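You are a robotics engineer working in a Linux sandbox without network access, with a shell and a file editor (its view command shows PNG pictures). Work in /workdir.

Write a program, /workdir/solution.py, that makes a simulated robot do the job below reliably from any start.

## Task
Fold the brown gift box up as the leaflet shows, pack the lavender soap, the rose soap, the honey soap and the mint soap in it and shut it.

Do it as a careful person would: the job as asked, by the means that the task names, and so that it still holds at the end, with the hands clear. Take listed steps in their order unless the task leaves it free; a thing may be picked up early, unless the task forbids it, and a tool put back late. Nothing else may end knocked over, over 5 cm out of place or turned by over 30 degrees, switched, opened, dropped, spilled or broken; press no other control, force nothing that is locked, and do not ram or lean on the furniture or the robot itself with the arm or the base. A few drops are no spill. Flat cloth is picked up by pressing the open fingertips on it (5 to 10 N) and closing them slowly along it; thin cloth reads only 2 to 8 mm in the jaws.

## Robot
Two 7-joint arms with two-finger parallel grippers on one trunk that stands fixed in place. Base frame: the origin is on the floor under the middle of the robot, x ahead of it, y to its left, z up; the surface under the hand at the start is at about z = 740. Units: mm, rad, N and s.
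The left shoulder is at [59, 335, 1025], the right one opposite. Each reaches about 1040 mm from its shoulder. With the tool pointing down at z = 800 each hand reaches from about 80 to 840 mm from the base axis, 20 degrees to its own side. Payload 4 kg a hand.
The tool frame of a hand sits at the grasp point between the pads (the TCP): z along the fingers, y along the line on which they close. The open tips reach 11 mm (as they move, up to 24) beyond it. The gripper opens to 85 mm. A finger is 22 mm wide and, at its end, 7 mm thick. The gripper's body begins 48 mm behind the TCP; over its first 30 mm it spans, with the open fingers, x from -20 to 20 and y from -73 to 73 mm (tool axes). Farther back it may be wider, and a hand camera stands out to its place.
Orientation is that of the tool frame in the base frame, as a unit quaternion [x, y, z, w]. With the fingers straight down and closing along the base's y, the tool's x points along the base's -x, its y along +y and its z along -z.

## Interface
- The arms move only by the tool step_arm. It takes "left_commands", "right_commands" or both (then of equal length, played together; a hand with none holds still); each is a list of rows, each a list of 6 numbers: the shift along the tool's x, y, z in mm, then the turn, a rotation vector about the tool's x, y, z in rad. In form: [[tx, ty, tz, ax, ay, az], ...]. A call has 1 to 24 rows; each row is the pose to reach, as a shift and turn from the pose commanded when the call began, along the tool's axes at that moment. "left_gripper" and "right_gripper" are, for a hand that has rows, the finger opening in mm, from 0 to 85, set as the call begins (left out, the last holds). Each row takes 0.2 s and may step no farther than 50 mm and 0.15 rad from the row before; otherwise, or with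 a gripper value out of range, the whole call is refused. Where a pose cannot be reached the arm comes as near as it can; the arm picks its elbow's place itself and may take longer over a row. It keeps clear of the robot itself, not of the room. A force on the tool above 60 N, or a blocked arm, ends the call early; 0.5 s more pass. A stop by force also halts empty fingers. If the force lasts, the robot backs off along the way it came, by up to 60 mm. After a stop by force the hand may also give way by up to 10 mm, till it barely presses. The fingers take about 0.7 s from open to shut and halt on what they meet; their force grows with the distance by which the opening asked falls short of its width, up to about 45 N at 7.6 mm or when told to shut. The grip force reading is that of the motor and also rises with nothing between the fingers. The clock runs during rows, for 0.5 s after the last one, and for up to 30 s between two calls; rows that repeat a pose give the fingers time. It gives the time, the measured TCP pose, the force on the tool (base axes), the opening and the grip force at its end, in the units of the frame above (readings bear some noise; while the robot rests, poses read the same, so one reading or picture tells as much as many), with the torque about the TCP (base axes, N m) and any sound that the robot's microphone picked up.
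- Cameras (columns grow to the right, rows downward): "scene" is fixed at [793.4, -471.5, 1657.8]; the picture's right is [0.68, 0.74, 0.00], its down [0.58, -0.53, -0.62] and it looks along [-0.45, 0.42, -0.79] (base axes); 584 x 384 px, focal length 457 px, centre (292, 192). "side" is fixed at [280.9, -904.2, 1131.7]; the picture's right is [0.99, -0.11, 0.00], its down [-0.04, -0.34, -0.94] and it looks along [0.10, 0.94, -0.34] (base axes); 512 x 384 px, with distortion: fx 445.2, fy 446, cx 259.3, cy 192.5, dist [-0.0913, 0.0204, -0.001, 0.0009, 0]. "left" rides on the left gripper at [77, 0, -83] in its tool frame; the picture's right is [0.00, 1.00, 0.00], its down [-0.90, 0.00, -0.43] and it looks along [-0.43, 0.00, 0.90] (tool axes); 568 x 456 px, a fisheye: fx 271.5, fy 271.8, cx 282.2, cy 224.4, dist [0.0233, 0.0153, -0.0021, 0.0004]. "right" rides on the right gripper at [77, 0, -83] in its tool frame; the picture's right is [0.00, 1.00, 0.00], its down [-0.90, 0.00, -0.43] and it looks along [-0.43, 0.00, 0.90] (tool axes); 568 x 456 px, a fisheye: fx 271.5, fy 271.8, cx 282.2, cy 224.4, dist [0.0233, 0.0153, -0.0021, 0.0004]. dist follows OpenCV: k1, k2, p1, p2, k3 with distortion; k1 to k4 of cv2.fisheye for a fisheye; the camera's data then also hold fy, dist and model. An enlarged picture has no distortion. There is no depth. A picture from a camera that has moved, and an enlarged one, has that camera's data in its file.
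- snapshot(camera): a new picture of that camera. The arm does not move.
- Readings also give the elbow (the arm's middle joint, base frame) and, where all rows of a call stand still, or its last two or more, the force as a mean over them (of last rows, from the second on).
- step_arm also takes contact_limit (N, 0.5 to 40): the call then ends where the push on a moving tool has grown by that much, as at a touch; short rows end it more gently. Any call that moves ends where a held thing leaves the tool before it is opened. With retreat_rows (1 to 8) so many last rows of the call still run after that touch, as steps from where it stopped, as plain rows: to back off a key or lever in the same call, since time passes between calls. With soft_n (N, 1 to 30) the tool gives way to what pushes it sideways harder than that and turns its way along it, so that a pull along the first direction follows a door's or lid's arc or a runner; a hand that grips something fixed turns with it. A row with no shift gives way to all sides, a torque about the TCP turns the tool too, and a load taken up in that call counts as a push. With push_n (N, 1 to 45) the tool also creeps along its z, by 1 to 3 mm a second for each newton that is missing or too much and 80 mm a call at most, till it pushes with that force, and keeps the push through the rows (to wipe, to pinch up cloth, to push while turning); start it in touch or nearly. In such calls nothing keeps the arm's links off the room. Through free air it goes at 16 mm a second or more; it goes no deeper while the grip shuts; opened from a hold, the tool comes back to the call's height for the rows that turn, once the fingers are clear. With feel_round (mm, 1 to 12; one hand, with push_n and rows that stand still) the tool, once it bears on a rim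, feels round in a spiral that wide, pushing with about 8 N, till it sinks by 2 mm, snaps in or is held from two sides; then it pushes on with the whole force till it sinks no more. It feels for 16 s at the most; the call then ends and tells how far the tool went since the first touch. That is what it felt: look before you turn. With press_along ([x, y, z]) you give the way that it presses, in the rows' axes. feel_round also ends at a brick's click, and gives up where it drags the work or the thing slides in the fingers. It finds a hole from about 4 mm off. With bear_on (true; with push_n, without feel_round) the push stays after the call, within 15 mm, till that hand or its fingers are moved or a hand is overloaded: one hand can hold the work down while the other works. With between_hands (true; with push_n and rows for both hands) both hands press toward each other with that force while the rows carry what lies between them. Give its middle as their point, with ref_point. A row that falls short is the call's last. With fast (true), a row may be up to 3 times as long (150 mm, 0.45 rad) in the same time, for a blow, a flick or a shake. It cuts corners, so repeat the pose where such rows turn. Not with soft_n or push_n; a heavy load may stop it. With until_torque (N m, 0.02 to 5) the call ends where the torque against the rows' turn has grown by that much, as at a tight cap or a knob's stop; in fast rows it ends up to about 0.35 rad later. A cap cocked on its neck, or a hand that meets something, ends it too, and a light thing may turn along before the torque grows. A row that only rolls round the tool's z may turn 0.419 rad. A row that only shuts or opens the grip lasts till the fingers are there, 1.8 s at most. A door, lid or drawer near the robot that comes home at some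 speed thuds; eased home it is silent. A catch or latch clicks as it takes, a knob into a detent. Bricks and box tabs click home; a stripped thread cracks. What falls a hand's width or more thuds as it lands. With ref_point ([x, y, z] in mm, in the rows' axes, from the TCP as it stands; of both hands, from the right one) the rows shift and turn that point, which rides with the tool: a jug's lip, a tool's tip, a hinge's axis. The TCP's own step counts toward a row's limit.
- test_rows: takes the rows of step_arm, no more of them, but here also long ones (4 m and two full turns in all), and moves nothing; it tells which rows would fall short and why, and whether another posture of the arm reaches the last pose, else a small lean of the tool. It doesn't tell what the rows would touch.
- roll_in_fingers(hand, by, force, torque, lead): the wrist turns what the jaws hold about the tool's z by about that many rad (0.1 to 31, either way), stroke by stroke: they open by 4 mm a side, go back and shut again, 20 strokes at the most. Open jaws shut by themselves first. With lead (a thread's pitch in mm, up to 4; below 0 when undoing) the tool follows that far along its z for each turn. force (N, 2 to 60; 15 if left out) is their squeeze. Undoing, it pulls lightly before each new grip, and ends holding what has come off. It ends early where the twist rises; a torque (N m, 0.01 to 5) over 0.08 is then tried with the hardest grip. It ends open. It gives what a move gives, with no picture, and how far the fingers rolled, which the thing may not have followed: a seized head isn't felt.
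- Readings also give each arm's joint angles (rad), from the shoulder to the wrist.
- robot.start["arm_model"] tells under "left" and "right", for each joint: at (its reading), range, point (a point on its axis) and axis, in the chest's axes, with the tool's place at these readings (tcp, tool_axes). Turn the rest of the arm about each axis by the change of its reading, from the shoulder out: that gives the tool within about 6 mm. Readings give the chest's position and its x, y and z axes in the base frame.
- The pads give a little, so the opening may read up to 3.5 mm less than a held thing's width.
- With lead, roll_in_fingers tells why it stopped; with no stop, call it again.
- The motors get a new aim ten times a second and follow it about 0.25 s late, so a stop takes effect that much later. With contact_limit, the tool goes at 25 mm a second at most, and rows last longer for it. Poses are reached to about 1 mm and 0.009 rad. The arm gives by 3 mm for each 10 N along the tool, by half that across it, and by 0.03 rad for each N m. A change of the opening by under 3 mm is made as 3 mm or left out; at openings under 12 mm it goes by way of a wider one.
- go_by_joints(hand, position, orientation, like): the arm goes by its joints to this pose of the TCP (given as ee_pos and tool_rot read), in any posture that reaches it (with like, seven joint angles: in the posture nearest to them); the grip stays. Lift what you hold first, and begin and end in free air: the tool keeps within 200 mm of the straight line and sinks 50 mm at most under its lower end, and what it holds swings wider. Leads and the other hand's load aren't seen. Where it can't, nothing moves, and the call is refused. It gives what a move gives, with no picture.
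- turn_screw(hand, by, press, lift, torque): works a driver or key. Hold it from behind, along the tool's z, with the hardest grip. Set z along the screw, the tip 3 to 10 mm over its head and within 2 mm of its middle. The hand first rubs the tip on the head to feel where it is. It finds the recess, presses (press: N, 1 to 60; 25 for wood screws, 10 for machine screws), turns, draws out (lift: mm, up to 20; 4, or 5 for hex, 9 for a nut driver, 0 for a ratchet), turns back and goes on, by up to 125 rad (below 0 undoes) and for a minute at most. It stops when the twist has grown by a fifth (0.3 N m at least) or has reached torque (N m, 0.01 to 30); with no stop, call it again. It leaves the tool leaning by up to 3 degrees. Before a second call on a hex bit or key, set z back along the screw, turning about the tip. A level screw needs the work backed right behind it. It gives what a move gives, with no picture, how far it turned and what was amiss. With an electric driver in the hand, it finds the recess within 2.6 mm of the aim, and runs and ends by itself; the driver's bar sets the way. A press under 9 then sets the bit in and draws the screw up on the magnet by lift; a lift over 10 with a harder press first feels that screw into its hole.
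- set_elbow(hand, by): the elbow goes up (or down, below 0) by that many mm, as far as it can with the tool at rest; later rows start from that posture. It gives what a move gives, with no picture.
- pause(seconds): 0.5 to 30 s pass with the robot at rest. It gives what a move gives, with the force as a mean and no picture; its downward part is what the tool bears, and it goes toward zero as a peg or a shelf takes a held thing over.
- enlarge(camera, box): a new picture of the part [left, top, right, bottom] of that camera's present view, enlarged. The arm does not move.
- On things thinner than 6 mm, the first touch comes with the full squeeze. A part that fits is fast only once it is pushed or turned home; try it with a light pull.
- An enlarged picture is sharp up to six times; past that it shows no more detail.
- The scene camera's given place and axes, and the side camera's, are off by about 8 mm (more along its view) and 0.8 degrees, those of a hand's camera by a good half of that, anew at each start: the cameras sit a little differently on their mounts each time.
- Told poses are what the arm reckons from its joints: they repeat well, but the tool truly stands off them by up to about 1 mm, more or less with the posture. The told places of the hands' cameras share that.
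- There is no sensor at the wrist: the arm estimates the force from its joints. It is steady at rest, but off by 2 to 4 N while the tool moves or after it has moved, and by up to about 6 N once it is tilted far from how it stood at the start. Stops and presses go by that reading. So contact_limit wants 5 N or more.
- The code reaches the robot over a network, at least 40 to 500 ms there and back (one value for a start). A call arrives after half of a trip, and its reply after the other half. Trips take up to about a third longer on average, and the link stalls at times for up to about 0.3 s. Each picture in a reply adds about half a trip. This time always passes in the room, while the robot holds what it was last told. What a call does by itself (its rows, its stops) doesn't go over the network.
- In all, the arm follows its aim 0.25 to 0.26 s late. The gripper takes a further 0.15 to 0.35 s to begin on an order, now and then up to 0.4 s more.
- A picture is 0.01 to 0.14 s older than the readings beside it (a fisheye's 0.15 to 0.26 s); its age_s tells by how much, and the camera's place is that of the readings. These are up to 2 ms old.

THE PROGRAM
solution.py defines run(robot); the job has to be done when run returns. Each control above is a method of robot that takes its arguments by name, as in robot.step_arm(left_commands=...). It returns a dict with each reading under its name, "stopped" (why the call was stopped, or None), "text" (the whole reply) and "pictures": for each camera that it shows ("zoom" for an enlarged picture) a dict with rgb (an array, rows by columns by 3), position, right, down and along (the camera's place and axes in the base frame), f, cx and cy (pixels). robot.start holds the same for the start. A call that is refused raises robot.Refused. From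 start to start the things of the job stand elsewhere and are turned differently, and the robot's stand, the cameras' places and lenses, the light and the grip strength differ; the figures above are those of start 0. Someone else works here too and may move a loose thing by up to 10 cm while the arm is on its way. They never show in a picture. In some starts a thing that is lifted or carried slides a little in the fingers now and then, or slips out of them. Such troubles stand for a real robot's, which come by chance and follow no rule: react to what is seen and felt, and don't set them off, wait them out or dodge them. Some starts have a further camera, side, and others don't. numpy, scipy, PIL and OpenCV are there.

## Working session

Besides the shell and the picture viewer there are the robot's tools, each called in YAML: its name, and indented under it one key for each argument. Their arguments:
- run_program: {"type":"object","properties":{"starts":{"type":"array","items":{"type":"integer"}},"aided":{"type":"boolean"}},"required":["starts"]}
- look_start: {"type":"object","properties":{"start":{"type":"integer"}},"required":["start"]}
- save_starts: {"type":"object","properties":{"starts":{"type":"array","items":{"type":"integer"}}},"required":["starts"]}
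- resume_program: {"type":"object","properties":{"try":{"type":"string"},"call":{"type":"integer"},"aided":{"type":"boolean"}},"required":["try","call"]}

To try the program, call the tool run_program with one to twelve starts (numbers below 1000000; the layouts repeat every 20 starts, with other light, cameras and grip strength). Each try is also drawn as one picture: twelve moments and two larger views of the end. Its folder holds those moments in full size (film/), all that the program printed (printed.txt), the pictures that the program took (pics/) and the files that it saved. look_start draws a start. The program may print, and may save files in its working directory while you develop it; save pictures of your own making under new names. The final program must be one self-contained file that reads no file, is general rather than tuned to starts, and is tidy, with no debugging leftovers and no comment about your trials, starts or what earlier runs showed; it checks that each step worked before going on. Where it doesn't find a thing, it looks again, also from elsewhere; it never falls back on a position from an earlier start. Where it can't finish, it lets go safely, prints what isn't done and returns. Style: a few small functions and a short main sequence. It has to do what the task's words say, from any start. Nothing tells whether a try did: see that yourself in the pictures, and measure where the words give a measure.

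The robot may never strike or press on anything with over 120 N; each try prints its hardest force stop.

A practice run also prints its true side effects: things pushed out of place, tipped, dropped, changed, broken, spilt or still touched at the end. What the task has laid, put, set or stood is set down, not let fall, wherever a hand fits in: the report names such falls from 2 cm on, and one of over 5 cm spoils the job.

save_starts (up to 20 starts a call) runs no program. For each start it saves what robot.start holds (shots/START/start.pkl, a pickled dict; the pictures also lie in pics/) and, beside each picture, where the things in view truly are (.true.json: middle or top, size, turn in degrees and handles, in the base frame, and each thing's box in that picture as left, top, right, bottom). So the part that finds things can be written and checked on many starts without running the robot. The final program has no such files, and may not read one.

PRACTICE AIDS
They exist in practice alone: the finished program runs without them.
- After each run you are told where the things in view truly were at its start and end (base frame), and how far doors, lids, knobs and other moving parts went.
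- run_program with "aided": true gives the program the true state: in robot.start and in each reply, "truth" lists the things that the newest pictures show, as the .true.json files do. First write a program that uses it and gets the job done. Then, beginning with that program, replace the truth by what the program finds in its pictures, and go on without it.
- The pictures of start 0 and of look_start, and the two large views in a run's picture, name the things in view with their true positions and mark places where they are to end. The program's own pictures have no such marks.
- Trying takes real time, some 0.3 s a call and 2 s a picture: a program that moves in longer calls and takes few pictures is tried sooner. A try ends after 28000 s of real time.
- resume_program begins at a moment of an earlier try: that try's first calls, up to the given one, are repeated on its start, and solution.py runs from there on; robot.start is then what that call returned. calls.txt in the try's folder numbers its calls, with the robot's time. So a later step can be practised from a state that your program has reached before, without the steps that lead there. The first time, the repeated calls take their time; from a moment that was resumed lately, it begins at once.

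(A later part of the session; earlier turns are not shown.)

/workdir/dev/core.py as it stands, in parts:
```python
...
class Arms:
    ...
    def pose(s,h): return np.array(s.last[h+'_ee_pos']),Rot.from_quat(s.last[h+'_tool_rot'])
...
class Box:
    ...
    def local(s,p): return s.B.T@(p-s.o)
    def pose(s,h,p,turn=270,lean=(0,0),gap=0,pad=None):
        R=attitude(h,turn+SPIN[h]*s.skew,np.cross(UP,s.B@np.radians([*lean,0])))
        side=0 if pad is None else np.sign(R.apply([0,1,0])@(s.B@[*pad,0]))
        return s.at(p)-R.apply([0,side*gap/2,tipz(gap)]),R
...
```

```bash
cd /workdir; cat dev/sim.py; cat dev/t1.py
```

```text
"""Own rough offline model of box + two floating hands, built from measurements. Mimics robot.step_arm."""
import numpy as np, mujoco, cv2
from scipy.spatial.transform import Rotation as Rot
from scipy.spatial import ConvexHull
def tipz(g): return -33+np.sqrt(57.5**2-(g/2-5.5)**2)
def rect(x0,x1,y0,y1): return [(x0,y0),(x1,y0),(x1,y1),(x0,y1)]
P={'base':(None,None,None,rect(-76.5,76.5,-81.6,81.5),0)}
for s,n in((1,'right'),(-1,'left')):
    m=lambda pts:[(s*x,y) for x,y in pts]
    P[n+' side']=('base',(s*76.5,0),(0,-s),m(rect(76.5,128,-78.3,78.2)),157)
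    P[n+' front ear']=(n+' side',(0,-78.3),(-1,0),m([(79.4,-78.3),(125.5,-78.3),(125.5,-119),(115.5,-138.5),(79.4,-138.5)]),46)
    P[n+' back ear']=(n+' side',(0,78.2),(1,0),m([(80,78.2),(125.5,78.2),(125.5,109),(116,129),(80,129)]),46)
P['front wall']=('base',(0,-81.6),(-1,0),rect(-78,78,-132.8,-81.6),153)
P['wall top']=('front wall',(0,-132.8),(-1,0),rect(-73.5,73.5,-139.6,-132.8),147)
P['inner wall']=('wall top',(0,-139.6),(-1,0),[(-73.5,-139.6),(73.5,-139.6),(71,-188.5),(-71,-188.5)],147)
P['back wall']=('base',(0,81.5),(1,0),rect(-76.5,76.5,81.5,132.5),153)
P['lid']=('back wall',(0,132.5),(1,0),rect(-72.5,72.5,132.5,285.6),145)
for s,n in((1,'right'),(-1,'left')):
    P[n+' lid wing']=('lid',(s*72,0),(0,-s),[(s*x,y) for x,y in[(72,137.5),(80,138.5),(90,144.5),(101,156.5),(109,170),(115.5,184),(115.5,260),(72,277)]],140)
P['lid flap']=('lid',(0,285.6),(1,0),[(-67.5,285.6),(67.5,285.6),(56,328),(-56,328)],135)
def f(v): return ' '.join('%.6g'%x for x in np.ravel(v))
def hand_xml(h,bit,assets):
    c=f'contype="{bit}" conaffinity="1"'
    def mesh(name,pts): assets.append(f'<mesh name="{h}{name}" vertex="{f(np.array(pts)/1e3)}"/>'); return f'<geom name="{h}:{name}" type="mesh" mesh="{h}{name}" {c} mass="0.02"/>'
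    bx=lambda x,ys:[(sx*x,y,z) for sx in(-1,1) for y,z in ys]
    x=f'<body name="{h}" gravcomp="1"><freejoint name="{h}"/><inertial pos="0 0 0" mass="2" diaginertia=".02 .02 .02"/>'
    x+=mesh('palm',bx(20,[(-20,-58),(20,-58),(42,-80),(-42,-80)]))
    x+=f'<geom name="{h}:body" type="cylinder" size=".043" fromto="0 0 -.085 0 0 -.14" {c}/><geom name="{h}:wrist" type="cylinder" size=".047" fromto="0 0 -.12 0 0 -.33" {c}/>'
    x+=f'<geom name="{h}:cam" type="box" size=".018 .018 .018" pos=".085 0 -.1" euler="0 -25 0" {c}/><geom name="{h}:vis" type="box" size=".022 .045 .014" pos=".066 0 -.14" {c}/><geom name="{h}:block" type="box" size=".012 .018 .021" pos="-.056 0 -.113" {c}/>'
    for s in(1,-1):
        x+=f'<geom name="{h}:knuckle{s}" type="capsule" size=".011" fromto="0 {s*.03} -.083 0 {s*.054} -.072" {c}/>'
        x+=f'<body name="{h}f{s}" gravcomp="1"><joint name="{h}y{s}" type="slide" axis="0 {s} 0" damping="60" armature="1"/><joint name="{h}z{s}" type="slide" axis="0 0 1" damping="100" armature="1"/>'
        m=lambda l:[(s*y,z) for y,z in l]
        x+=mesh(f'pad{s}',bx(11,m([(0,0),(6.3,0),(6.3,-37.5),(0,-37.5)])))
        x+=mesh(f'back{s}',bx(8,m([(6,-6),(11,-6),(13,-9),(13,-37.5),(6,-37.5)])))
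        x+=mesh(f'fol{s}',bx(13.5,m([(3,-38),(13,-37),(31,-47),(30,-57),(3,-50)])))
        x+=mesh(f'link{s}',bx(19.5,m([(2,-43),(13,-43),(13,-70),(2,-70)])))
        x+=mesh(f'coup{s}',bx(8,m([(22,-52),(31,-47),(45,-72),(30,-78)])))+'</body>'
    return x+'</body>'
class Refused(Exception): pass
class Sim:
    Refused=Refused
    def __init__(s,ratio=0.545,relax=0.19,my=0.22,mu=0.5,mu_card=0.4,mu_table=0.35,centre=(520,71),yaw=173,soaps=(),err=(0,0,0),latch=True):
        s.ratio,s.relax,s.err,s.latch=ratio,relax,np.array(err,float),latch
        assets=[]
        def body(n):
            par,piv,ax,pts,L=P[n]; k=n.replace(' ','_')
            assets.append(f'<mesh name="{k}" vertex="{f([(x/1e3,y/1e3,z) for x,y in pts for z in(-.0015,.0015)])}"/>')
            x=f'<body name="{n}"'+(f' pos="{centre[0]/1e3} {centre[1]/1e3} .7415" euler="0 0 {yaw}"><freejoint name="box"/>' if par is None else
               f'><joint name="{n}" pos="{piv[0]/1e3} {piv[1]/1e3} 0" axis="{ax[0]} {ax[1]} 0" range="-45 178" armature="2e-5" damping="{0.004*L/157}" frictionloss="{0.012*L/157}"/>')
            x+=f'<geom name="{n}" type="mesh" mesh="{k}" density="170" friction="{mu_card}" contype="1" conaffinity="1"/>'
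            return x+''.join(body(c) for c in P if P[c][0]==n)+'</body>'
        w=body('base')+hand_xml('left',2,assets)+hand_xml('right',4,assets)
        for i,(x,y,a) in enumerate(soaps): w+=f'<body name="soap{i}" pos="{x/1e3} {y/1e3} .7535" euler="0 0 {a}"><freejoint/><geom name="soap{i}" type="box" size=".0275 .02 .0095" mass=".042" friction=".4"/></body>'
        act=''.join(f'<position joint="{h}y{k}" kp="12000" forcerange="-45 45"/><position joint="{h}z{k}" kp="50000"/>' for h in('left','right') for k in(1,-1))
        xml=f'''<mujoco><option timestep="0.001" integrator="implicitfast" cone="elliptic" impratio="10"><flag multiccd="enable"/></option>
<default><geom solref="0.003 1" solimp="0.99 0.999 0.0005" friction="{mu}"/></default><asset>{''.join(assets)}</asset>
<worldbody><geom name="table" type="plane" size="2 2 1" pos="0 0 .74" friction="{mu_table}" priority="1"/>{w}</worldbody><actuator>{act}</actuator></mujoco>'''
        s.m=mujoco.MjModel.from_xml_string(xml); s.d=mujoco.MjData(s.m); m,d=s.m,s.d
        s.names=[n for n in P if n!='base']; s.jid=np.array([m.joint(n).id for n in s.names]); s.qa=m.jnt_qposadr[s.jid]
        s.My=np.array([P[n][4] for n in s.names])*my/157; s.peak=np.full(14,11.); s.held=np.zeros(14); s.locked=False
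        s.cmd={'left':(np.array([494.,227,1042]),np.diag([-1.,1,-1])),'right':(np.array([530.,-116,1007]),np.diag([-1.,1,-1]))}
        s.gap={'left':85.,'right':85.}; s.gapcmd=dict(s.gap); s.F={h:np.zeros(3) for h in s.cmd}
        for h,(p,R) in s.cmd.items():
            d.joint(h).qpos[:]=np.r_[p/1e3,Rot.from_matrix(R).as_quat(scalar_first=True)]
            for k in(1,-1): d.joint(f'{h}y{k}').qpos=.0425; d.joint(f'{h}z{k}').qpos=.011
        s.hb={h:m.body(h).id for h in s.cmd}; s.touch={}; s.clear=99; s.frames=[]; s.maxF=0
        s.hg={h:[g for g in range(m.ngeom) if m.geom(g).name.startswith(h+':')] for h in s.cmd}
        mujoco.mj_forward(m,d); s.start=s.reply()
    def angles(s): return dict(zip(s.names,np.round(np.degrees(s.d.qpos[s.qa]),1).tolist()))
    def crease(s,dt):
        q=np.degrees(s.d.qpos[s.qa]); s.peak=np.maximum(s.peak,q)
        st=s.ratio*(s.peak-11); s.held=np.minimum(s.relax*(s.peak-st)*(s.peak>20),s.held+np.maximum(0,q-st-s.held)*dt/45)
        s.m.jnt_stiffness[s.jid]=s.My/np.radians(s.peak-st); s.m.qpos_spring[s.qa]=np.radians(st+s.held)
        i=[s.names.index(n) for n in('front wall','wall top','inner wall')]
        if s.latch and not s.locked:
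            tip=s.d.body('inner wall').xpos+s.d.body('inner wall').xmat.reshape(3,3)@[0,-.1885,0]
            t=s.d.body('base').xmat.reshape(3,3).T@(tip-s.d.body('base').xpos)*1e3
            if t[2]<4 and -78<t[1]<-73 and abs(q[i[0]]-90)<10: s.locked=True; s.sound='click'
        if s.locked: s.m.jnt_stiffness[s.jid[i]]=3; s.m.qpos_spring[s.qa[i]]=np.pi/2
    def tick(s,aim,n=4):
        m,d=s.m,s.d; dt=n*.001
        s.crease(dt)
        for k,h in enumerate(s.cmd):
            b=s.hb[h]; p,R=aim[h]; v=d.joint(h).qvel; Rc=d.xmat[b].reshape(3,3)
            F=(p+s.err-d.xpos[b]*1e3)*[1.5,1.5,3.]; s.F[h]=-F; s.maxF=max(s.maxF,np.linalg.norm(F) if np.linalg.norm(v[:3])<.005 else 0)
            E=R@Rc.T; w=.5*np.array([E[2,1]-E[1,2],E[0,2]-E[2,0],E[1,0]-E[0,1]])
            d.xfrc_applied[b]=np.r_[F-v[:3]*[130,130,180],33*w-1.6*(Rc@v[3:])]
            s.gap[h]+=np.clip(s.gapcmd[h]-s.gap[h],-121*dt,121*dt)
            g=(d.joint(f'{h}y1').qpos[0]+d.joint(f'{h}y-1').qpos[0])*1e3
            d.ctrl[4*k:4*k+4]=[max(s.gap[h],g-7.6)/2e3,tipz(np.clip(g,0,85))/1e3]*2
        mujoco.mj_step(m,d,n)
    def watch(s):
        m,d=s.m,s.d
        for i,c in enumerate(d.contact):
            a,b=sorted([m.geom(c.geom1).name,m.geom(c.geom2).name],key=lambda n:':' not in n)
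            if ':' in a:
                fo=np.zeros(6); mujoco.mj_contactForce(m,d,i,fo); key=a.rstrip('-1')+'>'+b
                if fo[0]>0.2: s.touch[key]=max(s.touch.get(key,0),round(fo[0]))
        for a in s.hg['left']:
            near=np.linalg.norm(d.geom_xpos[s.hg['right']]-d.geom_xpos[a],axis=1)-m.geom_rbound[s.hg['right']]-m.geom_rbound[a]<s.clear/1e3
            for b in np.array(s.hg['right'])[near]:
                x=mujoco.mj_geomDistance(m,d,a,b,.1,None)*1e3
                if x<s.clear and x!=0: s.clear=x; s.pair=(m.geom(a).name,m.geom(b).name)
    def wait(s,t):
        for i in range(int(t/.004)):
            s.tick(s.cmd)
            if i%50==0: s.watch()
    def step_arm(s,left_commands=None,right_commands=None,left_gripper=None,right_gripper=None):
        rows={h:np.array([[0]*6]+r,float) for h,r in(('left',left_commands),('right',right_commands)) if r}
        for h,g in(('left',left_gripper),('right',right_gripper)):
            if g is not None: s.gapcmd[h]=g
        for r in rows.values():
            assert len(r)<=25 and np.linalg.norm(np.diff(r[:,:3],axis=0),axis=1).max()<=50
        base=dict(s.cmd); s.sound=None
        for i in range(len(next(iter(rows.values())))-1):
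            seg={}
            for h,r in rows.items():
                p,R=base[h]; Ra,Rb=[Rot.from_matrix(R)*Rot.from_rotvec(r[j,3:]) for j in(i,i+1)]; rv=(Ra.inv()*Rb).as_rotvec(); assert np.linalg.norm(rv)<=.1501
                u=np.arange(1,51)[:,None]/50; seg[h]=(p+(r[i,:3]+u*(r[i+1,:3]-r[i,:3]))@R.T,(Ra*Rot.from_rotvec(u*rv)).as_matrix())
            for k in range(50):
                for h in seg: s.cmd[h]=(seg[h][0][k],seg[h][1][k])
                s.tick(s.cmd)
                if k%25==0: s.watch()
        s.wait(.6); return s.reply()
    def pause(s,seconds): s.sound=None; s.wait(seconds); return s.reply()
    def reply(s):
        d=s.d; r={'stopped':None,'text':'sound: click' if getattr(s,'sound',None) else '','pictures':{},'time':d.time}
        for h,b in s.hb.items():
            r[h+'_ee_pos']=d.xpos[b]*1e3-s.err; r[h+'_tool_rot']=Rot.from_matrix(d.xmat[b].reshape(3,3)).as_quat(); r[h+'_ft_force']=s.F[h]
            r[h+'_finger_gap']=(d.joint(f'{h}y1').qpos[0]+d.joint(f'{h}y-1').qpos[0])*1e3
        R=d.body('base').xmat.reshape(3,3)
        r['truth']=[{'name':'brown gift box','centre':np.round(d.body('base').xpos*1e3,1).tolist(),'yaw':round(float(np.degrees(np.arctan2(R[1,0],R[0,0]))),1),'tilt':round(float(np.degrees(np.arccos(min(1,R[2,2])))),1)}]+[{'name':'brown gift box '+n,'now':a} for n,a in s.angles().items()]
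        return r
    def report(s):
        t=f"touch {s.touch} clear {s.clear:.0f} {getattr(s,'pair','') if s.clear<30 else ''}"; s.touch={}; s.clear=99; return t
    def draw(s,label='',az=30,el=35,at=(0,40,50),size=(400,320),scale=.85):
        m,d=s.m,s.d; Rb=d.body('base').xmat.reshape(3,3); yaw=np.arctan2(Rb[1,0],Rb[0,0]); a=np.radians(az)+yaw; e=np.radians(el)
        v=np.array([np.cos(a)*np.cos(e),np.sin(a)*np.cos(e),np.sin(e)]); r=np.array([-np.sin(a),np.cos(a),0]); u=np.cross(v,r); C=np.array([r,-u,v])
        o=np.r_[d.body('base').xpos[:2]*1e3,740]+Rot.from_euler('z',yaw).apply(at); im=np.full((size[1],size[0],3),(120,150,130),'u1'); zb=np.full(im.shape[:2],-1e9); ids=np.zeros(im.shape[:2],int)
        for g in range(1,m.ngeom):
            z=m.geom_size[g]; t=m.geom_type[g]
            if t==7: k=m.geom_dataid[g]; pts=m.mesh_vert[m.mesh_vertadr[k]:][:m.mesh_vertnum[k]]
            elif t==6: pts=np.array([(i,j,k) for i in(-1,1) for j in(-1,1) for k in(-1,1)])*z
            else: pts=np.array([(z[0]*np.cos(w),z[0]*np.sin(w),k*z[1]) for w in np.arange(12)*np.pi/6 for k in(-1,1)])
            q=((pts@d.geom_xmat[g].reshape(3,3).T+d.geom_xpos[g])*1e3-o)@C.T*scale+[size[0]/2,size[1]/2,0]; H=ConvexHull(q); n=m.geom(g).name
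            col=np.array((90,90,140) if n.startswith('left:') else (140,90,90) if ':' in n else (230,200,230) if 'soap' in n else (215,170,110))
            for tri,eq in zip(H.simplices,H.equations):
                if eq[2]<1e-3: continue
                mk=np.zeros(im.shape[:2],'u1'); cv2.fillConvexPoly(mk,np.round(q[tri,:2]).astype('i4'),1); y,x=np.nonzero(mk)
                zz=np.clip(-(eq[0]*x+eq[1]*y+eq[3])/eq[2],q[tri,2].min(),q[tri,2].max()); ok=zz>zb[y,x]; y,x=y[ok],x[ok]
                zb[y,x]=zz[ok]; ids[y,x]=g; im[y,x]=col*(.55+.45*abs(eq[:3]@[.4,-.6,.69]))
        im[1:][np.diff(ids,axis=0)!=0]//=2; im[:,1:][np.diff(ids,axis=1)!=0]//=2
        cv2.putText(im,label,(4,14),0,.5,(255,255,255)); s.frames.append(im)
    def save(s,name='pics/t.png',cols=4):
        fr=s.frames+[0*s.frames[0]]*(-len(s.frames)%cols)
        cv2.imwrite(name,np.vstack([np.hstack(fr[i:i+cols]) for i in range(0,len(fr),cols)])[...,::-1]); s.frames=[]
def snapshot(s,a):
    import copy
    return copy.deepcopy({k:v for k,v in s.__dict__.items() if k not in('m','frames')}),copy.deepcopy({k:v for k,v in a.__dict__.items() if k!='r'})
def restore(s,a,snap):
    import copy
    s.__dict__.update(copy.deepcopy(snap[0])); a.__dict__.update(copy.deepcopy(snap[1]))
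import time,pickle
from sim import *
exec(open('dev/core.py').read()); exec(open('dev/steps.py').read())
t=time.time(); r=Sim(); a=Arms(r); b=true_box(a)
a.move({b.front:[b.pose(b.front,(0,-120,200))],b.back:[b.pose(b.back,(0,160,200))]})
DRAW=False; sides(a); pickle.dump(snapshot(r,a),open('dev/s1.pkl','wb'))
DRAW=True; ears(a); pickle.dump(snapshot(r,a),open('dev/s2.pkl','wb')); r.frames=r.frames[:3]+r.frames[-1:]
front(a); r.save(); print(time.time()-t)
```

View /workdir/start0/pics/000_scene.png

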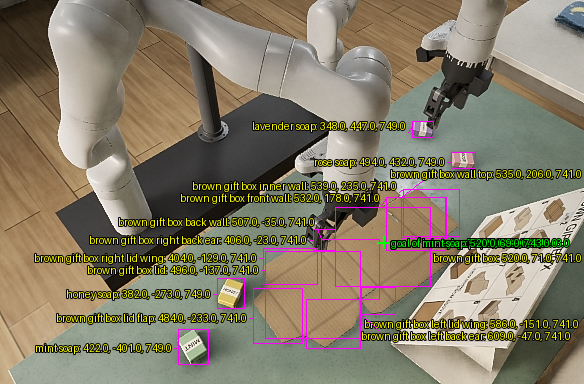

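```bash
cd /workdir; ls pics runs/003_start0 runs/003_start0/pics runs/013_start0 runs/013_start0/*; cat dev/lib.py; cat shots/0/pics/000_scene.true.json | python3 -c "
import json,sys
for t in json.load(sys.stdin): print(t)" | cut -c1-420
```

```text
runs/013_start0/a2.png
runs/013_start0/calls.txt
runs/013_start0/film.png
runs/013_start0/printed.txt
runs/013_start0/solution.py

pics:
leaf.png
scenes0.png
scenes1.png
t.png

runs/003_start0:
calls.txt
film
film.png
grip_closed.png
grip_closed2.png
pics
printed.txt
solution.py
top0.pkl
top0.png
top1.pkl
top1.png
top2.pkl
top2.png
top3.pkl
top3.png

runs/003_start0/pics:
000_left.json
000_left.png
000_right.json
000_right.png
000_scene.json
000_scene.png
000_side.json
000_side.png
003_zoom.json
003_zoom.png
006_zoom.json
006_zoom.png
008_zoom.json
008_zoom.png
010_zoom.json
010_zoom.png
013_zoom.json
013_zoom.png
015_zoom.json
015_zoom.png
016_side.json
016_side.png
017_scene.json
017_scene.png

runs/013_start0:
a2.png
calls.txt
film
film.png
pics
printed.txt
solution.py

runs/013_start0/film:
00_28s.png
01_40s.png
02_48s.png
03_59s.png
04_69s.png
05_100s.png
06_131s.png
07_197s.png
08_232s.png
09_294s.png
10_324s.png
11_357s.png

runs/013_start0/pics:
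070_zoom.json
070_zoom.png
import numpy as np, cv2, pickle
from PIL import Image
from scipy.spatial.transform import Rotation as Rot, Slerp
np.set_printoptions(precision=1, suppress=True, linewidth=200)
def V(*a): return np.array(a,float)
def unit(v): v=np.asarray(v,float); return v/np.linalg.norm(v)
def rz(deg): return Rot.from_euler('z',deg,degrees=True).as_matrix()
def rot(axis,deg): return Rot.from_rotvec(unit(axis)*np.radians(deg)).as_matrix()
DOWN=np.diag([-1.,1,-1])
class Bot:
    def __init__(s,robot):
        s.r=robot; s.last=robot.start; s.cmd={}; s.truth={}; s.n=0
        s.take(robot.start)
        for h in('left','right'): s.cmd[h]=s.pose(h)
    def take(s,rep):
        if 'left_ee_pos' in rep: s.last=rep
        for t in rep.get('truth') or []: s.truth[t['name'].replace('brown gift box ','')]=t
        return rep
    def pose(s,h): return np.array(s.last[h+'_ee_pos']),Rot.from_quat(s.last[h+'_tool_rot']).as_matrix()
    def force(s,h): return np.array(s.last[h+'_ft_force'])
    def dense(s,h,way,step,turn):
        out=[]; p0,R0=s.cmd[h]
        for p,R in way:
            p=np.asarray(p,float); R=R0 if R is None else R
            rv=Rot.from_matrix(R0.T@R).as_rotvec()
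            n=max(1,int(np.ceil(max(np.linalg.norm(p-p0)/step,np.linalg.norm(rv)/turn)-1e-6)))
            for k in range(1,n+1): out.append((p0+(p-p0)*k/n,R0@Rot.from_rotvec(rv*k/n).as_matrix()))
            p0,R0=p,R
        return out
    def rows(s,h,poses):
        p0,R0=s.cmd[h]
        return [list(map(float,np.r_[R0.T@(p-p0),Rot.from_matrix(R0.T@R).as_rotvec()])) for p,R in poses]
    def move(s,left=None,right=None,step=40,turn=0.14,grip=None,**kw):
        ways={h:s.dense(h,w,step,turn) for h,w in(('left',left),('right',right)) if w is not None}
        n=max(map(len,ways.values()))
        for w in ways.values(): w+= [w[-1]]*(n-len(w))
        for i in range(0,n,24):
            a=dict(kw)
            for h,w in ways.items():
                a[h+'_commands']=s.rows(h,w[i:i+24])
                g=grip.get(h) if isinstance(grip,dict) else grip
                if g is not None and i==0: a[h+'_gripper']=float(g)
            rep=s.take(s.r.step_arm(**a)); s.n+=1
            extra=[l for l in rep['text'].split('\n') if not l.startswith(('time','left_','right_','chest','left joints','right joints'))]
            if extra and not rep['stopped']: print('   NOTE',extra)
            for h,w in ways.items():
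                off=np.linalg.norm(s.pose(h)[0]-w[i:i+24][-1][0])
                if off>20 and not rep['stopped']: print('   OFF',h,off)
                s.cmd[h]=s.pose(h) if rep['stopped'] or 'push_n' in kw or off>20 or 'short' in ' '.join(extra) else w[i:i+24][-1]
            if rep['stopped']: print('STOP',rep['stopped'][:70]); break
        return rep
    def go(s,h,way,**kw): return s.move(**{h:way},**kw)
    def snap(s,cam,name=None):
        rep=s.take(s.r.snapshot(camera=cam)); return rep['pictures'][cam]
    def zoom(s,cam,box,name=None):
        rep=s.take(s.r.enlarge(camera=cam,box=[int(b) for b in box])); p=rep['pictures']['zoom']
        if name: Image.fromarray(p['rgb']).save(name+'.png')
        return p
    def frame(s):
        t=s.truth['brown gift box']; return V(t['centre'][0],t['centre'][1],740),rz(t['yaw'])
    def angles(s): return {k:t['now'] for k,t in s.truth.items() if 'now' in t}

def ori(z,x):
    z=unit(z); x=unit(np.asarray(x,float)-np.dot(x,z)*z); return np.column_stack([x,np.cross(z,x),z])
def tipz(g): return -33+np.sqrt(57.5**2-(g/2-5.5)**2)
time_s
things
```

View /workdir/pics/leaf.png

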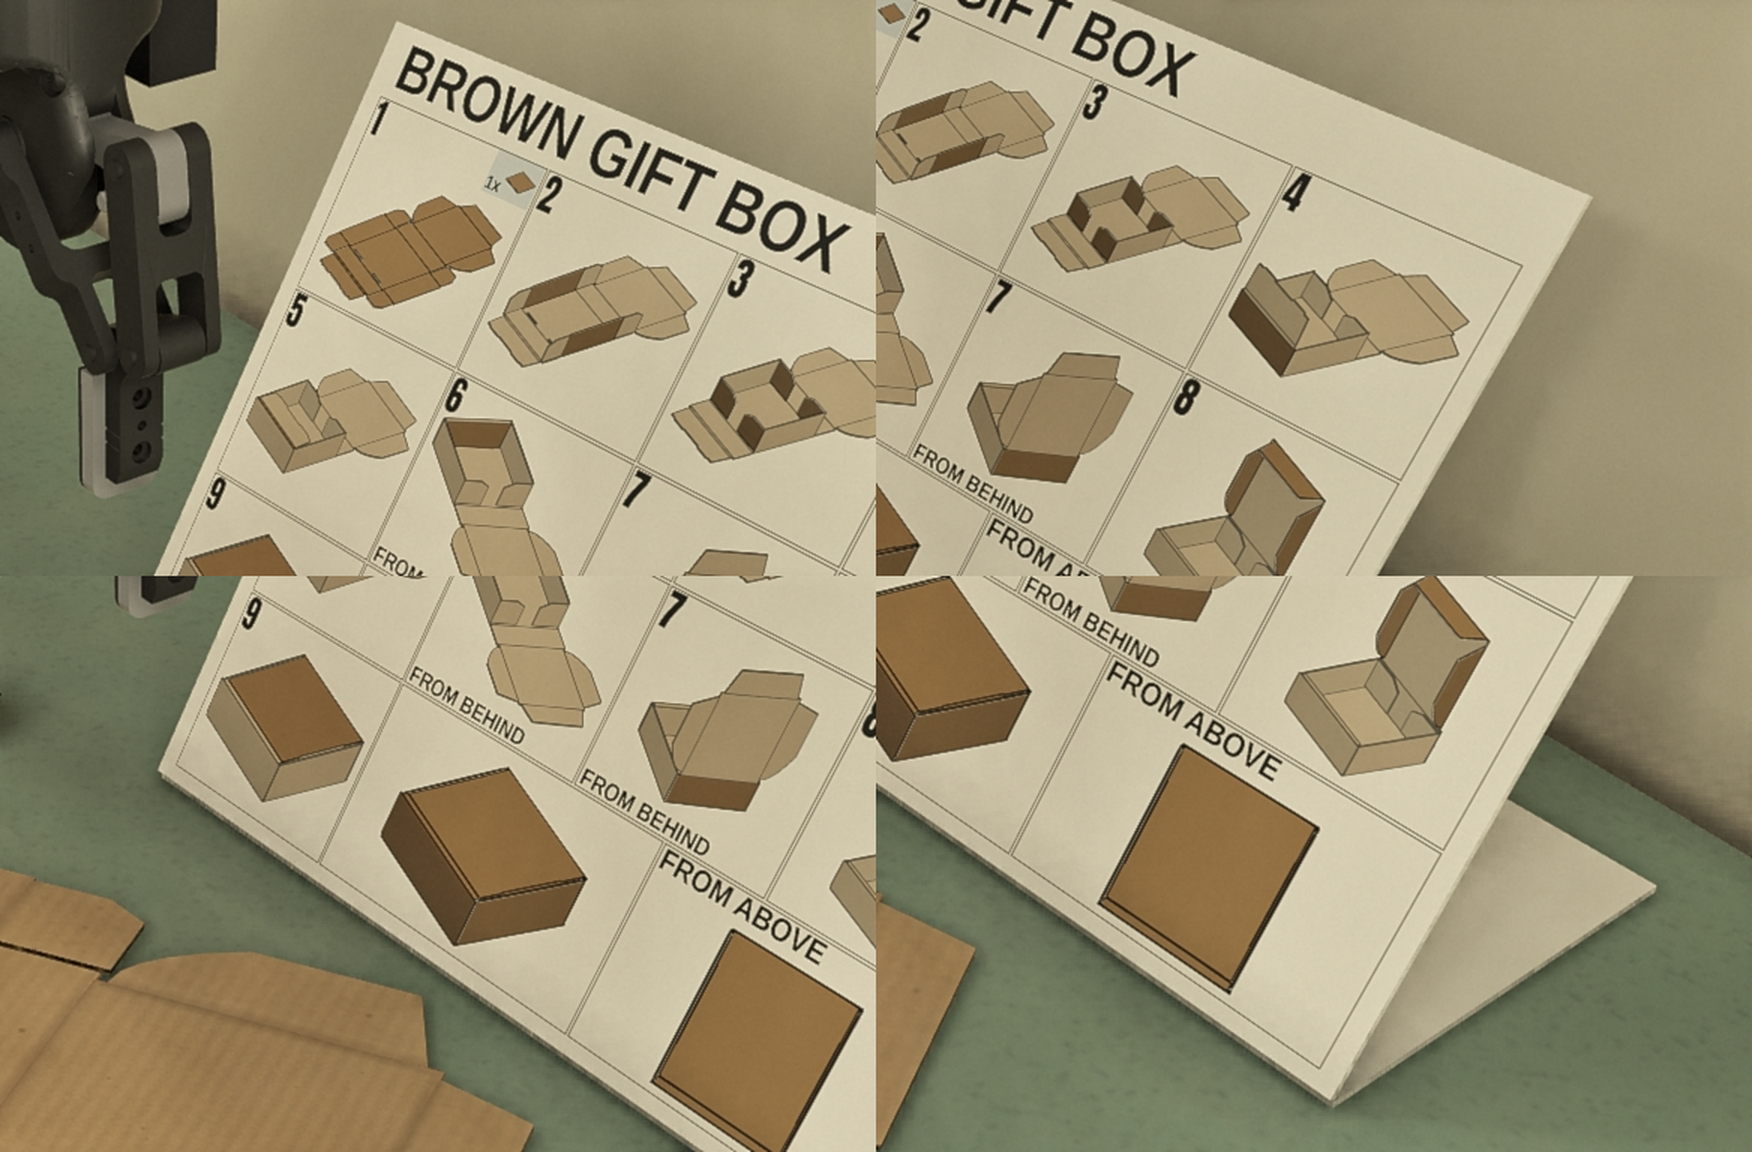

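```bash
cd /workdir; python3 -c "
import json,sys
for t in json.load(open('shots/0/pics/000_scene.true.json'))['things']: print(t)" | cut -c1-400; python3 - <<'E'
import pickle
s=pickle.load(open('/workdir/shots/0/start.pkl','rb'))
print(s.keys()); print(s['arm_model']['left'])
E
```

```text
{'name': 'brown gift box', 'centre': [520.0, 71.0, 741.0], 'size': [153.0, 163.0, 3.0], 'yaw': 173.0, 'tilt': 0, 'foot_top_z': [740.0, 743.0], 'box': [335, 207, 430, 286]}
{'name': 'lavender soap', 'centre': [348.0, 447.0, 749.0], 'size': [55.0, 40.0, 19.0], 'yaw': -146.0, 'tilt': 0, 'foot_top_z': [740.0, 759.0], 'box': [412, 121, 433, 137]}
{'name': 'brown gift box inside', 'top': [520.0, 69.0, 743.0], 'size': [126.0, 126.0], 'yaw': 173.0}
{'name': 'rose soap', 'centre': [494.0, 432.0, 749.0], 'size': [55.0, 40.0, 19.0], 'yaw': -138.0, 'tilt': 0, 'foot_top_z': [740.0, 759.0], 'box': [451, 152, 475, 168]}
{'name': 'honey soap', 'centre': [382.0, -273.0, 749.0], 'size': [55.0, 40.0, 19.0], 'yaw': -62.0, 'tilt': 0, 'foot_top_z': [740.0, 759.0], 'box': [217, 278, 244, 308]}
{'name': 'mint soap', 'centre': [422.0, -401.0, 749.0], 'size': [55.0, 40.0, 19.0], 'yaw': 173.0, 'tilt': 0, 'foot_top_z': [740.0, 759.0], 'box': [178, 329, 208, 364]}
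{'name': 'brown gift box lid', 'centre': [496.0, -137.0, 741.0], 'moves': 'turns', 'axis': [-0.99, 0.12, 0.0], 'pivot': [504.0, -61.0, 741.0], 'now': 0.0, 'shut_open': [90.0, 0.0], 'box': [265, 251, 360, 338]}
{'name': 'brown gift box left lid wing', 'centre': [586.0, -151.0, 741.0], 'handles': [[600.0, -164.0, 741.0]], 'moves': 'turns', 'axis': [-0.12, -0.99, 0.0], 'pivot': [567.0, -145.0, 741.0], 'now': 0.0, 'shut_open': [90.0, 0.0], 'box': [306, 299, 360, 348]}
{'name': 'brown gift box back wall', 'centre': [507.0, -35.0, 741.0], 'moves': 'turns', 'axis': [-0.99, 0.12, 0.0], 'pivot': [510.0, -10.0, 741.0], 'now': -0.0, 'shut_open': [90.0, 0.0], 'box': [321, 239, 379, 299]}
{'name': 'brown gift box left back ear', 'centre': [609.0, -47.0, 741.0], 'handles': [[596.0, -67.0, 741.0]], 'moves': 'turns', 'axis': [-0.99, 0.12, 0.0], 'pivot': [613.0, -18.0, 741.0], 'now': 0.0, 'shut_open': [90.0, 0.0], 'box': [361, 287, 395, 314]}
{'name': 'brown gift box lid flap', 'centre': [484.0, -233.0, 741.0], 'handles': [[483.0, -247.0, 741.0]], 'moves': 'turns', 'axis': [-0.99, 0.12, 0.0], 'pivot': [487.0, -213.0, 741.0], 'now': 0.0, 'shut_open': [90.0, 0.0], 'box': [253, 288, 302, 343]}
{'name': 'brown gift box right lid wing', 'centre': [404.0, -129.0, 741.0], 'handles': [[388.0, -139.0, 741.0]], 'moves': 'turns', 'axis': [0.12, 0.99, 0.0], 'pivot': [424.0, -128.0, 741.0], 'now': 0.0, 'shut_open': [90.0, 0.0], 'box': [263, 248, 317, 284]}
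{'name': 'brown gift box inner wall', 'centre': [539.0, 235.0, 741.0], 'handles': [[541.0, 252.0, 741.0]], 'moves': 'turns', 'axis': [0.99, -0.12, 0.0], 'pivot': [536.0, 210.0, 741.0], 'now': 0.0, 'shut_open': [90.0, 0.0], 'box': [403, 189, 459, 236]}
{'name': 'brown gift box wall top', 'centre': [535.0, 206.0, 741.0], 'moves': 'turns', 'axis': [0.99, -0.12, 0.0], 'pivot': [535.0, 203.0, 741.0], 'now': -0.0, 'shut_open': [90.0, 0.0], 'box': [401, 197, 446, 238]}
{'name': 'brown gift box right back ear', 'centre': [406.0, -23.0, 741.0], 'handles': [[408.0, -45.0, 741.0]], 'moves': 'turns', 'axis': [-0.99, 0.12, 0.0], 'pivot': [409.0, 5.0, 741.0], 'now': 0.0, 'shut_open': [90.0, 0.0], 'box': [313, 229, 335, 250]}
{'name': 'brown gift box front wall', 'centre': [532.0, 178.0, 741.0], 'moves': 'turns', 'axis': [0.99, -0.12, 0.0], 'pivot': [529.0, 152.0, 741.0], 'now': -0.0, 'shut_open': [90.0, 0.0], 'box': [386, 197, 445, 250]}
dict_keys(['stopped', 'text', 'time', 'left_ee_pos', 'left_tool_rot', 'left_ft_force', 'left_ft_torque', 'left_finger_gap', 'left_grip_force', 'left_joint angles', 'left_elbow', 'right_ee_pos', 'right_tool_rot', 'right_ft_force', 'right_ft_torque', 'right_finger_gap', 'right_grip_force', 'right_joint angles', 'right_elbow', 'chest position', 'chest axes', 'pictures', 'arm_model'])
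{'at': [-0.20979, 0.41521, -0.66898, 1.43972, 0.2618, 1.37445, 2.67838], 'range': [[-3.05433, 3.05433], [-2.19911, 2.19911], [-3.05433, 3.05433], [0.03491, 2.53073], [-3.05433, 3.05433], [-2.04204, 2.04204], [-3.05433, 3.05433]], 'point': [[60.0, 330.0, -128.4], [58.9, 335.3, 0.0], [140.6, 359.2, 192.5], [221.1, 371.2, 386.6], [401.1, 273.4, 347.7], [493.8, 226.4, 327.2], [494.1, 226.7, 159.7]], 'axis': [[0.0, 0.0, -1.0], [-0.2083, 0.9781, 0.0], [0.3945, 0.084, 0.915], [0.3917, 0.8854, -0.2502], [0.8756, -0.4423, -0.1941], [0.4515, 0.8923, 0.0039], [0.0026, 0.003, -1.0]], 'slides': [False, False, False, False, False, False, False], 'tcp': [494.5, 227.1, 17.7], 'tool_axes': [[-1.0, 0.0052, -0.0025], [0.0052, 1.0, 0.003], [0.0026, 0.003, -1.0]]}
```

```bash
cd /workdir; cat > dev/layouts.py <<'E'
import json,glob,pickle,numpy as np
def layout(n):
    T={}
    for f in glob.glob(f'/workdir/shots/{n}/pics/*.true.json'):
        for t in json.load(open(f))['things']: T[t['name']]=t
    return T
if __name__=='__main__':
    exec(open('/workdir/dev/core.py').read())
    for n in range(20):
        T=layout(n); t=T['brown gift box']; b=Box(*t['centre'][:2],t['yaw']); s=pickle.load(open(f'/workdir/shots/{n}/start.pkl','rb'))
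        sh={h:np.array(s['chest position'])+np.array(s['chest axes']).T@s['arm_model'][h]['point'][1] for h in SPIN}
        def d(h,p,lean):
            q,R=b.pose(h,p,270,lean); return round(np.linalg.norm(q-R.apply([0,0,310])-sh[h]))
        print(n,t['centre'][:2],t['yaw'],np.round(sh['left']),'hold lid',d(b.front,(-30,175,0),(0,-26)),d(b.front,(0,245,0),(0,-26)),'far wing',d(b.back,(-110,200,0),(-10,0)),'far side',d(b.back,(-120,0,0),(-10,0)),
          'soaps',[tuple(int(v) for v in b.local(np.array(T[k]['centre']))[:2]) for k in T if 'soap' in k],[k for k in T if 'soap' not in k and 'box' not in k])
E
python3 dev/layouts.py
```

```text
0 [520.0, 71.0] 173.0 [  59.  336. 1025.] hold lid 571 577 far wing 632 far side 744 soaps [(216, -352), (69, -355), (95, 358), (39, 480)] []
1 [503.0, 82.0] -172.0 [  57.  334. 1025.] hold lid 554 578 far wing 685 far side 764 soaps [(21, -282), (-200, -207), (4, 418), (118, 398)] []
2 [564.0, 49.0] 170.0 [  60.  335. 1025.] hold lid 618 620 far wing 656 far side 767 soaps [(138, -254), (-47, -338), (-205, 372), (61, 437)] []
3 [459.0, 27.0] 171.0 [  60.  335. 1025.] hold lid 544 558 far wing 555 far side 668 soaps [(71, -327), (-65, -414), (-136, 405), (-247, 413)] []
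4 [556.0, 10.0] 174.0 [  59.  335. 1025.] hold lid 634 645 far wing 659 far side 752 soaps [(150, -313), (114, -224), (63, 394), (-129, 444)] []
5 [415.0, -32.0] -180.0 [  61.  335. 1025.] hold lid 552 586 far wing 538 far side 617 soaps [(143, -308), (-173, -245), (85, 462), (-190, 381)] []
6 [440.0, -4.0] -163.0 [  60.  335. 1025.] hold lid 549 596 far wing 631 far side 673 soaps [(-72, -290), (-189, -195), (81, 411), (245, 234)] []
7 [605.0, -7.0] -170.0 [  59.  335. 1025.] hold lid 686 714 far wing 761 far side 804 soaps [(25, -255), (-81, -287), (283, 264), (13, 402)] []
8 [385.0, -134.0] -27.0 [  61.  335. 1025.] hold lid 425 472 far wing 675 far side 733 soaps [(167, 537), (162, 386), (-353, -89), (-105, -262)] []
9 [612.0, 56.0] 162.0 [  58.  335. 1025.] hold lid 655 643 far wing 670 far side 799 soaps [(66, -338), (185, -296), (-280, 195), (69, 400)] []
10 [571.0, 63.0] 158.0 [  57.  334. 1025.] hold lid 615 600 far wing 612 far side 754 soaps [(76, -336), (215, -280), (-115, 382), (-185, 205)] []
11 [498.0, 64.0] 149.0 [  58.  335. 1025.] hold lid 548 527 far wing 502 far side 668 soaps [(217, -154), (-10, -327), (-183, 357), (-275, 297)] []
12 [536.0, 161.0] 155.0 [  64.  334. 1025.] hold lid 532 505 far wing 597 far side 764 soaps [(-123, -227), (115, -207), (-54, 412), (-148, 360)] []
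13 [482.0, -54.0] -24.0 [  61.  335. 1025.] hold lid 550 595 far wing 712 far side 745 soaps [(183, 177), (179, 270), (-190, -206), (-227, -314)] []
14 [522.0, -46.0] -153.0 [  59.  335. 1025.] hold lid 638 691 far wing 731 far side 726 soaps [(-35, -283), (-228, -318), (183, 269), (231, 95)] []
15 [514.0, 32.0] 161.0 [  59.  335. 1025.] hold lid 584 580 far wing 566 far side 698 soaps [(76, -315), (4, -257), (-74, 381), (-158, 301)] []
16 [474.0, -105.0] -179.0 [  60.  335. 1025.] hold lid 646 681 far wing 584 far side 634 soaps [(-12, -402), (112, -282), (-151, 323), (142, 364)] []
17 [426.0, 122.0] -149.0 [  57.  334. 1025.] hold lid 466 514 far wing 718 far side 756 soaps [(-237, -28), (-174, -162), (161, 398), (252, 215)] []
18 [413.0, 78.0] -158.0 [  59.  335. 1025.] hold lid 478 524 far wing 655 far side 709 soaps [(-118, -260), (-213, -170), (38, 441), (156, 379)] []
19 [454.0, -37.0] -1.0 [  61.  335. 1025.] hold lid 537 562 far wing 593 far side 685 soaps [(-75, 429), (-197, 218), (-25, -338), (100, -278)] []
```

```bash
cd /workdir; cat > dev/tops.py <<'E'
import pickle,numpy as np,cv2
from layouts import layout
out=[]
for n in range(20):
    s=pickle.load(open(f'/workdir/shots/{n}/start.pkl','rb')); p=s['pictures']['scene']
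    if n==0: print({k:{a:(b if a!='rgb' else b.shape) for a,b in v.items()} for k,v in s['pictures'].items()})
    X,Y=np.meshgrid(np.arange(1000,100,-3.5),np.arange(630,-630,-3.5),indexing='ij'); P=np.stack([X,Y,0*X+740],-1)-p['position']
    z=P@p['along']; u=P@p['right']/z*p['f']+p['cx']; v=P@p['down']/z*p['f']+p['cy']
    im=cv2.remap(p['rgb'],u.astype('f4'),v.astype('f4'),cv2.INTER_LINEAR)
    for x in(200,300,700): cv2.line(im,(0,int((1000-x)/3.5)),(360,int((1000-x)/3.5)),(255,0,0),1)
    cv2.putText(im,str(n),(4,16),0,.6,(255,255,0),2); out.append(im)
cv2.imwrite('/workdir/pics/t.png',np.vstack([np.hstack(out[i:i+5]) for i in range(0,20,5)])[...,::-1])
E
cd dev; python3 tops.py
```

```text
{'scene': {'position': array([ 793.4, -471.5, 1657.8]), 'right': array([0.6752, 0.7377, 0.    ]), 'down': array([ 0.581 , -0.5318, -0.6161]), 'along': array([-0.4545,  0.416 , -0.7877]), 'f': 457.0, 'cx': 292.0, 'cy': 192.0, 'age_s': 0.017, 'rgb': (384, 584, 3)}, 'right': {'position': array([ 454.2, -116.8, 1089.3]), 'right': array([8.e-04, 1.e+00, 2.e-04]), 'down': array([ 9.025e-01, -8.000e-04,  4.305e-01]), 'along': array([ 4.305e-01, -1.000e-04, -9.025e-01]), 'f': 271.5, 'cx': 282.2, 'cy': 224.4, 'fy': 271.8, 'dist': array([ 0.0233,  0.0153, -0.0021,  0.0004]), 'model': 'fisheye', 'age_s': 0.238, 'rgb': (456, 568, 3)}, 'left': {'position': array([ 416.9,  227.1, 1125.6]), 'right': array([0.0057, 1.    , 0.0034]), 'down': array([ 0.9017, -0.0066,  0.4325]), 'along': array([ 4.325e-01,  7.000e-04, -9.017e-01]), 'f': 271.5, 'cx': 282.2, 'cy': 224.4, 'fy': 271.8, 'dist': array([ 0.0233,  0.0153, -0.0021,  0.0004]), 'model': 'fisheye', 'age_s': 0.187, 'rgb': (456, 568, 3)}, 'side': {'position': array([ 280.9, -904.2, 1131.7]), 'right': array([ 0.9941, -0.1085,  0.    ]), 'down':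 array([-0.0366, -0.3356, -0.9413]), 'along': array([ 0.1021,  0.9357, -0.3376]), 'f': 445.2, 'cx': 259.3, 'cy': 192.5, 'fy': 446.0, 'dist': array([-0.0913,  0.0204, -0.001 ,  0.0009,  0.    ]), 'model': 'radial', 'age_s': 0.045, 'rgb': (384, 512, 3)}}
```

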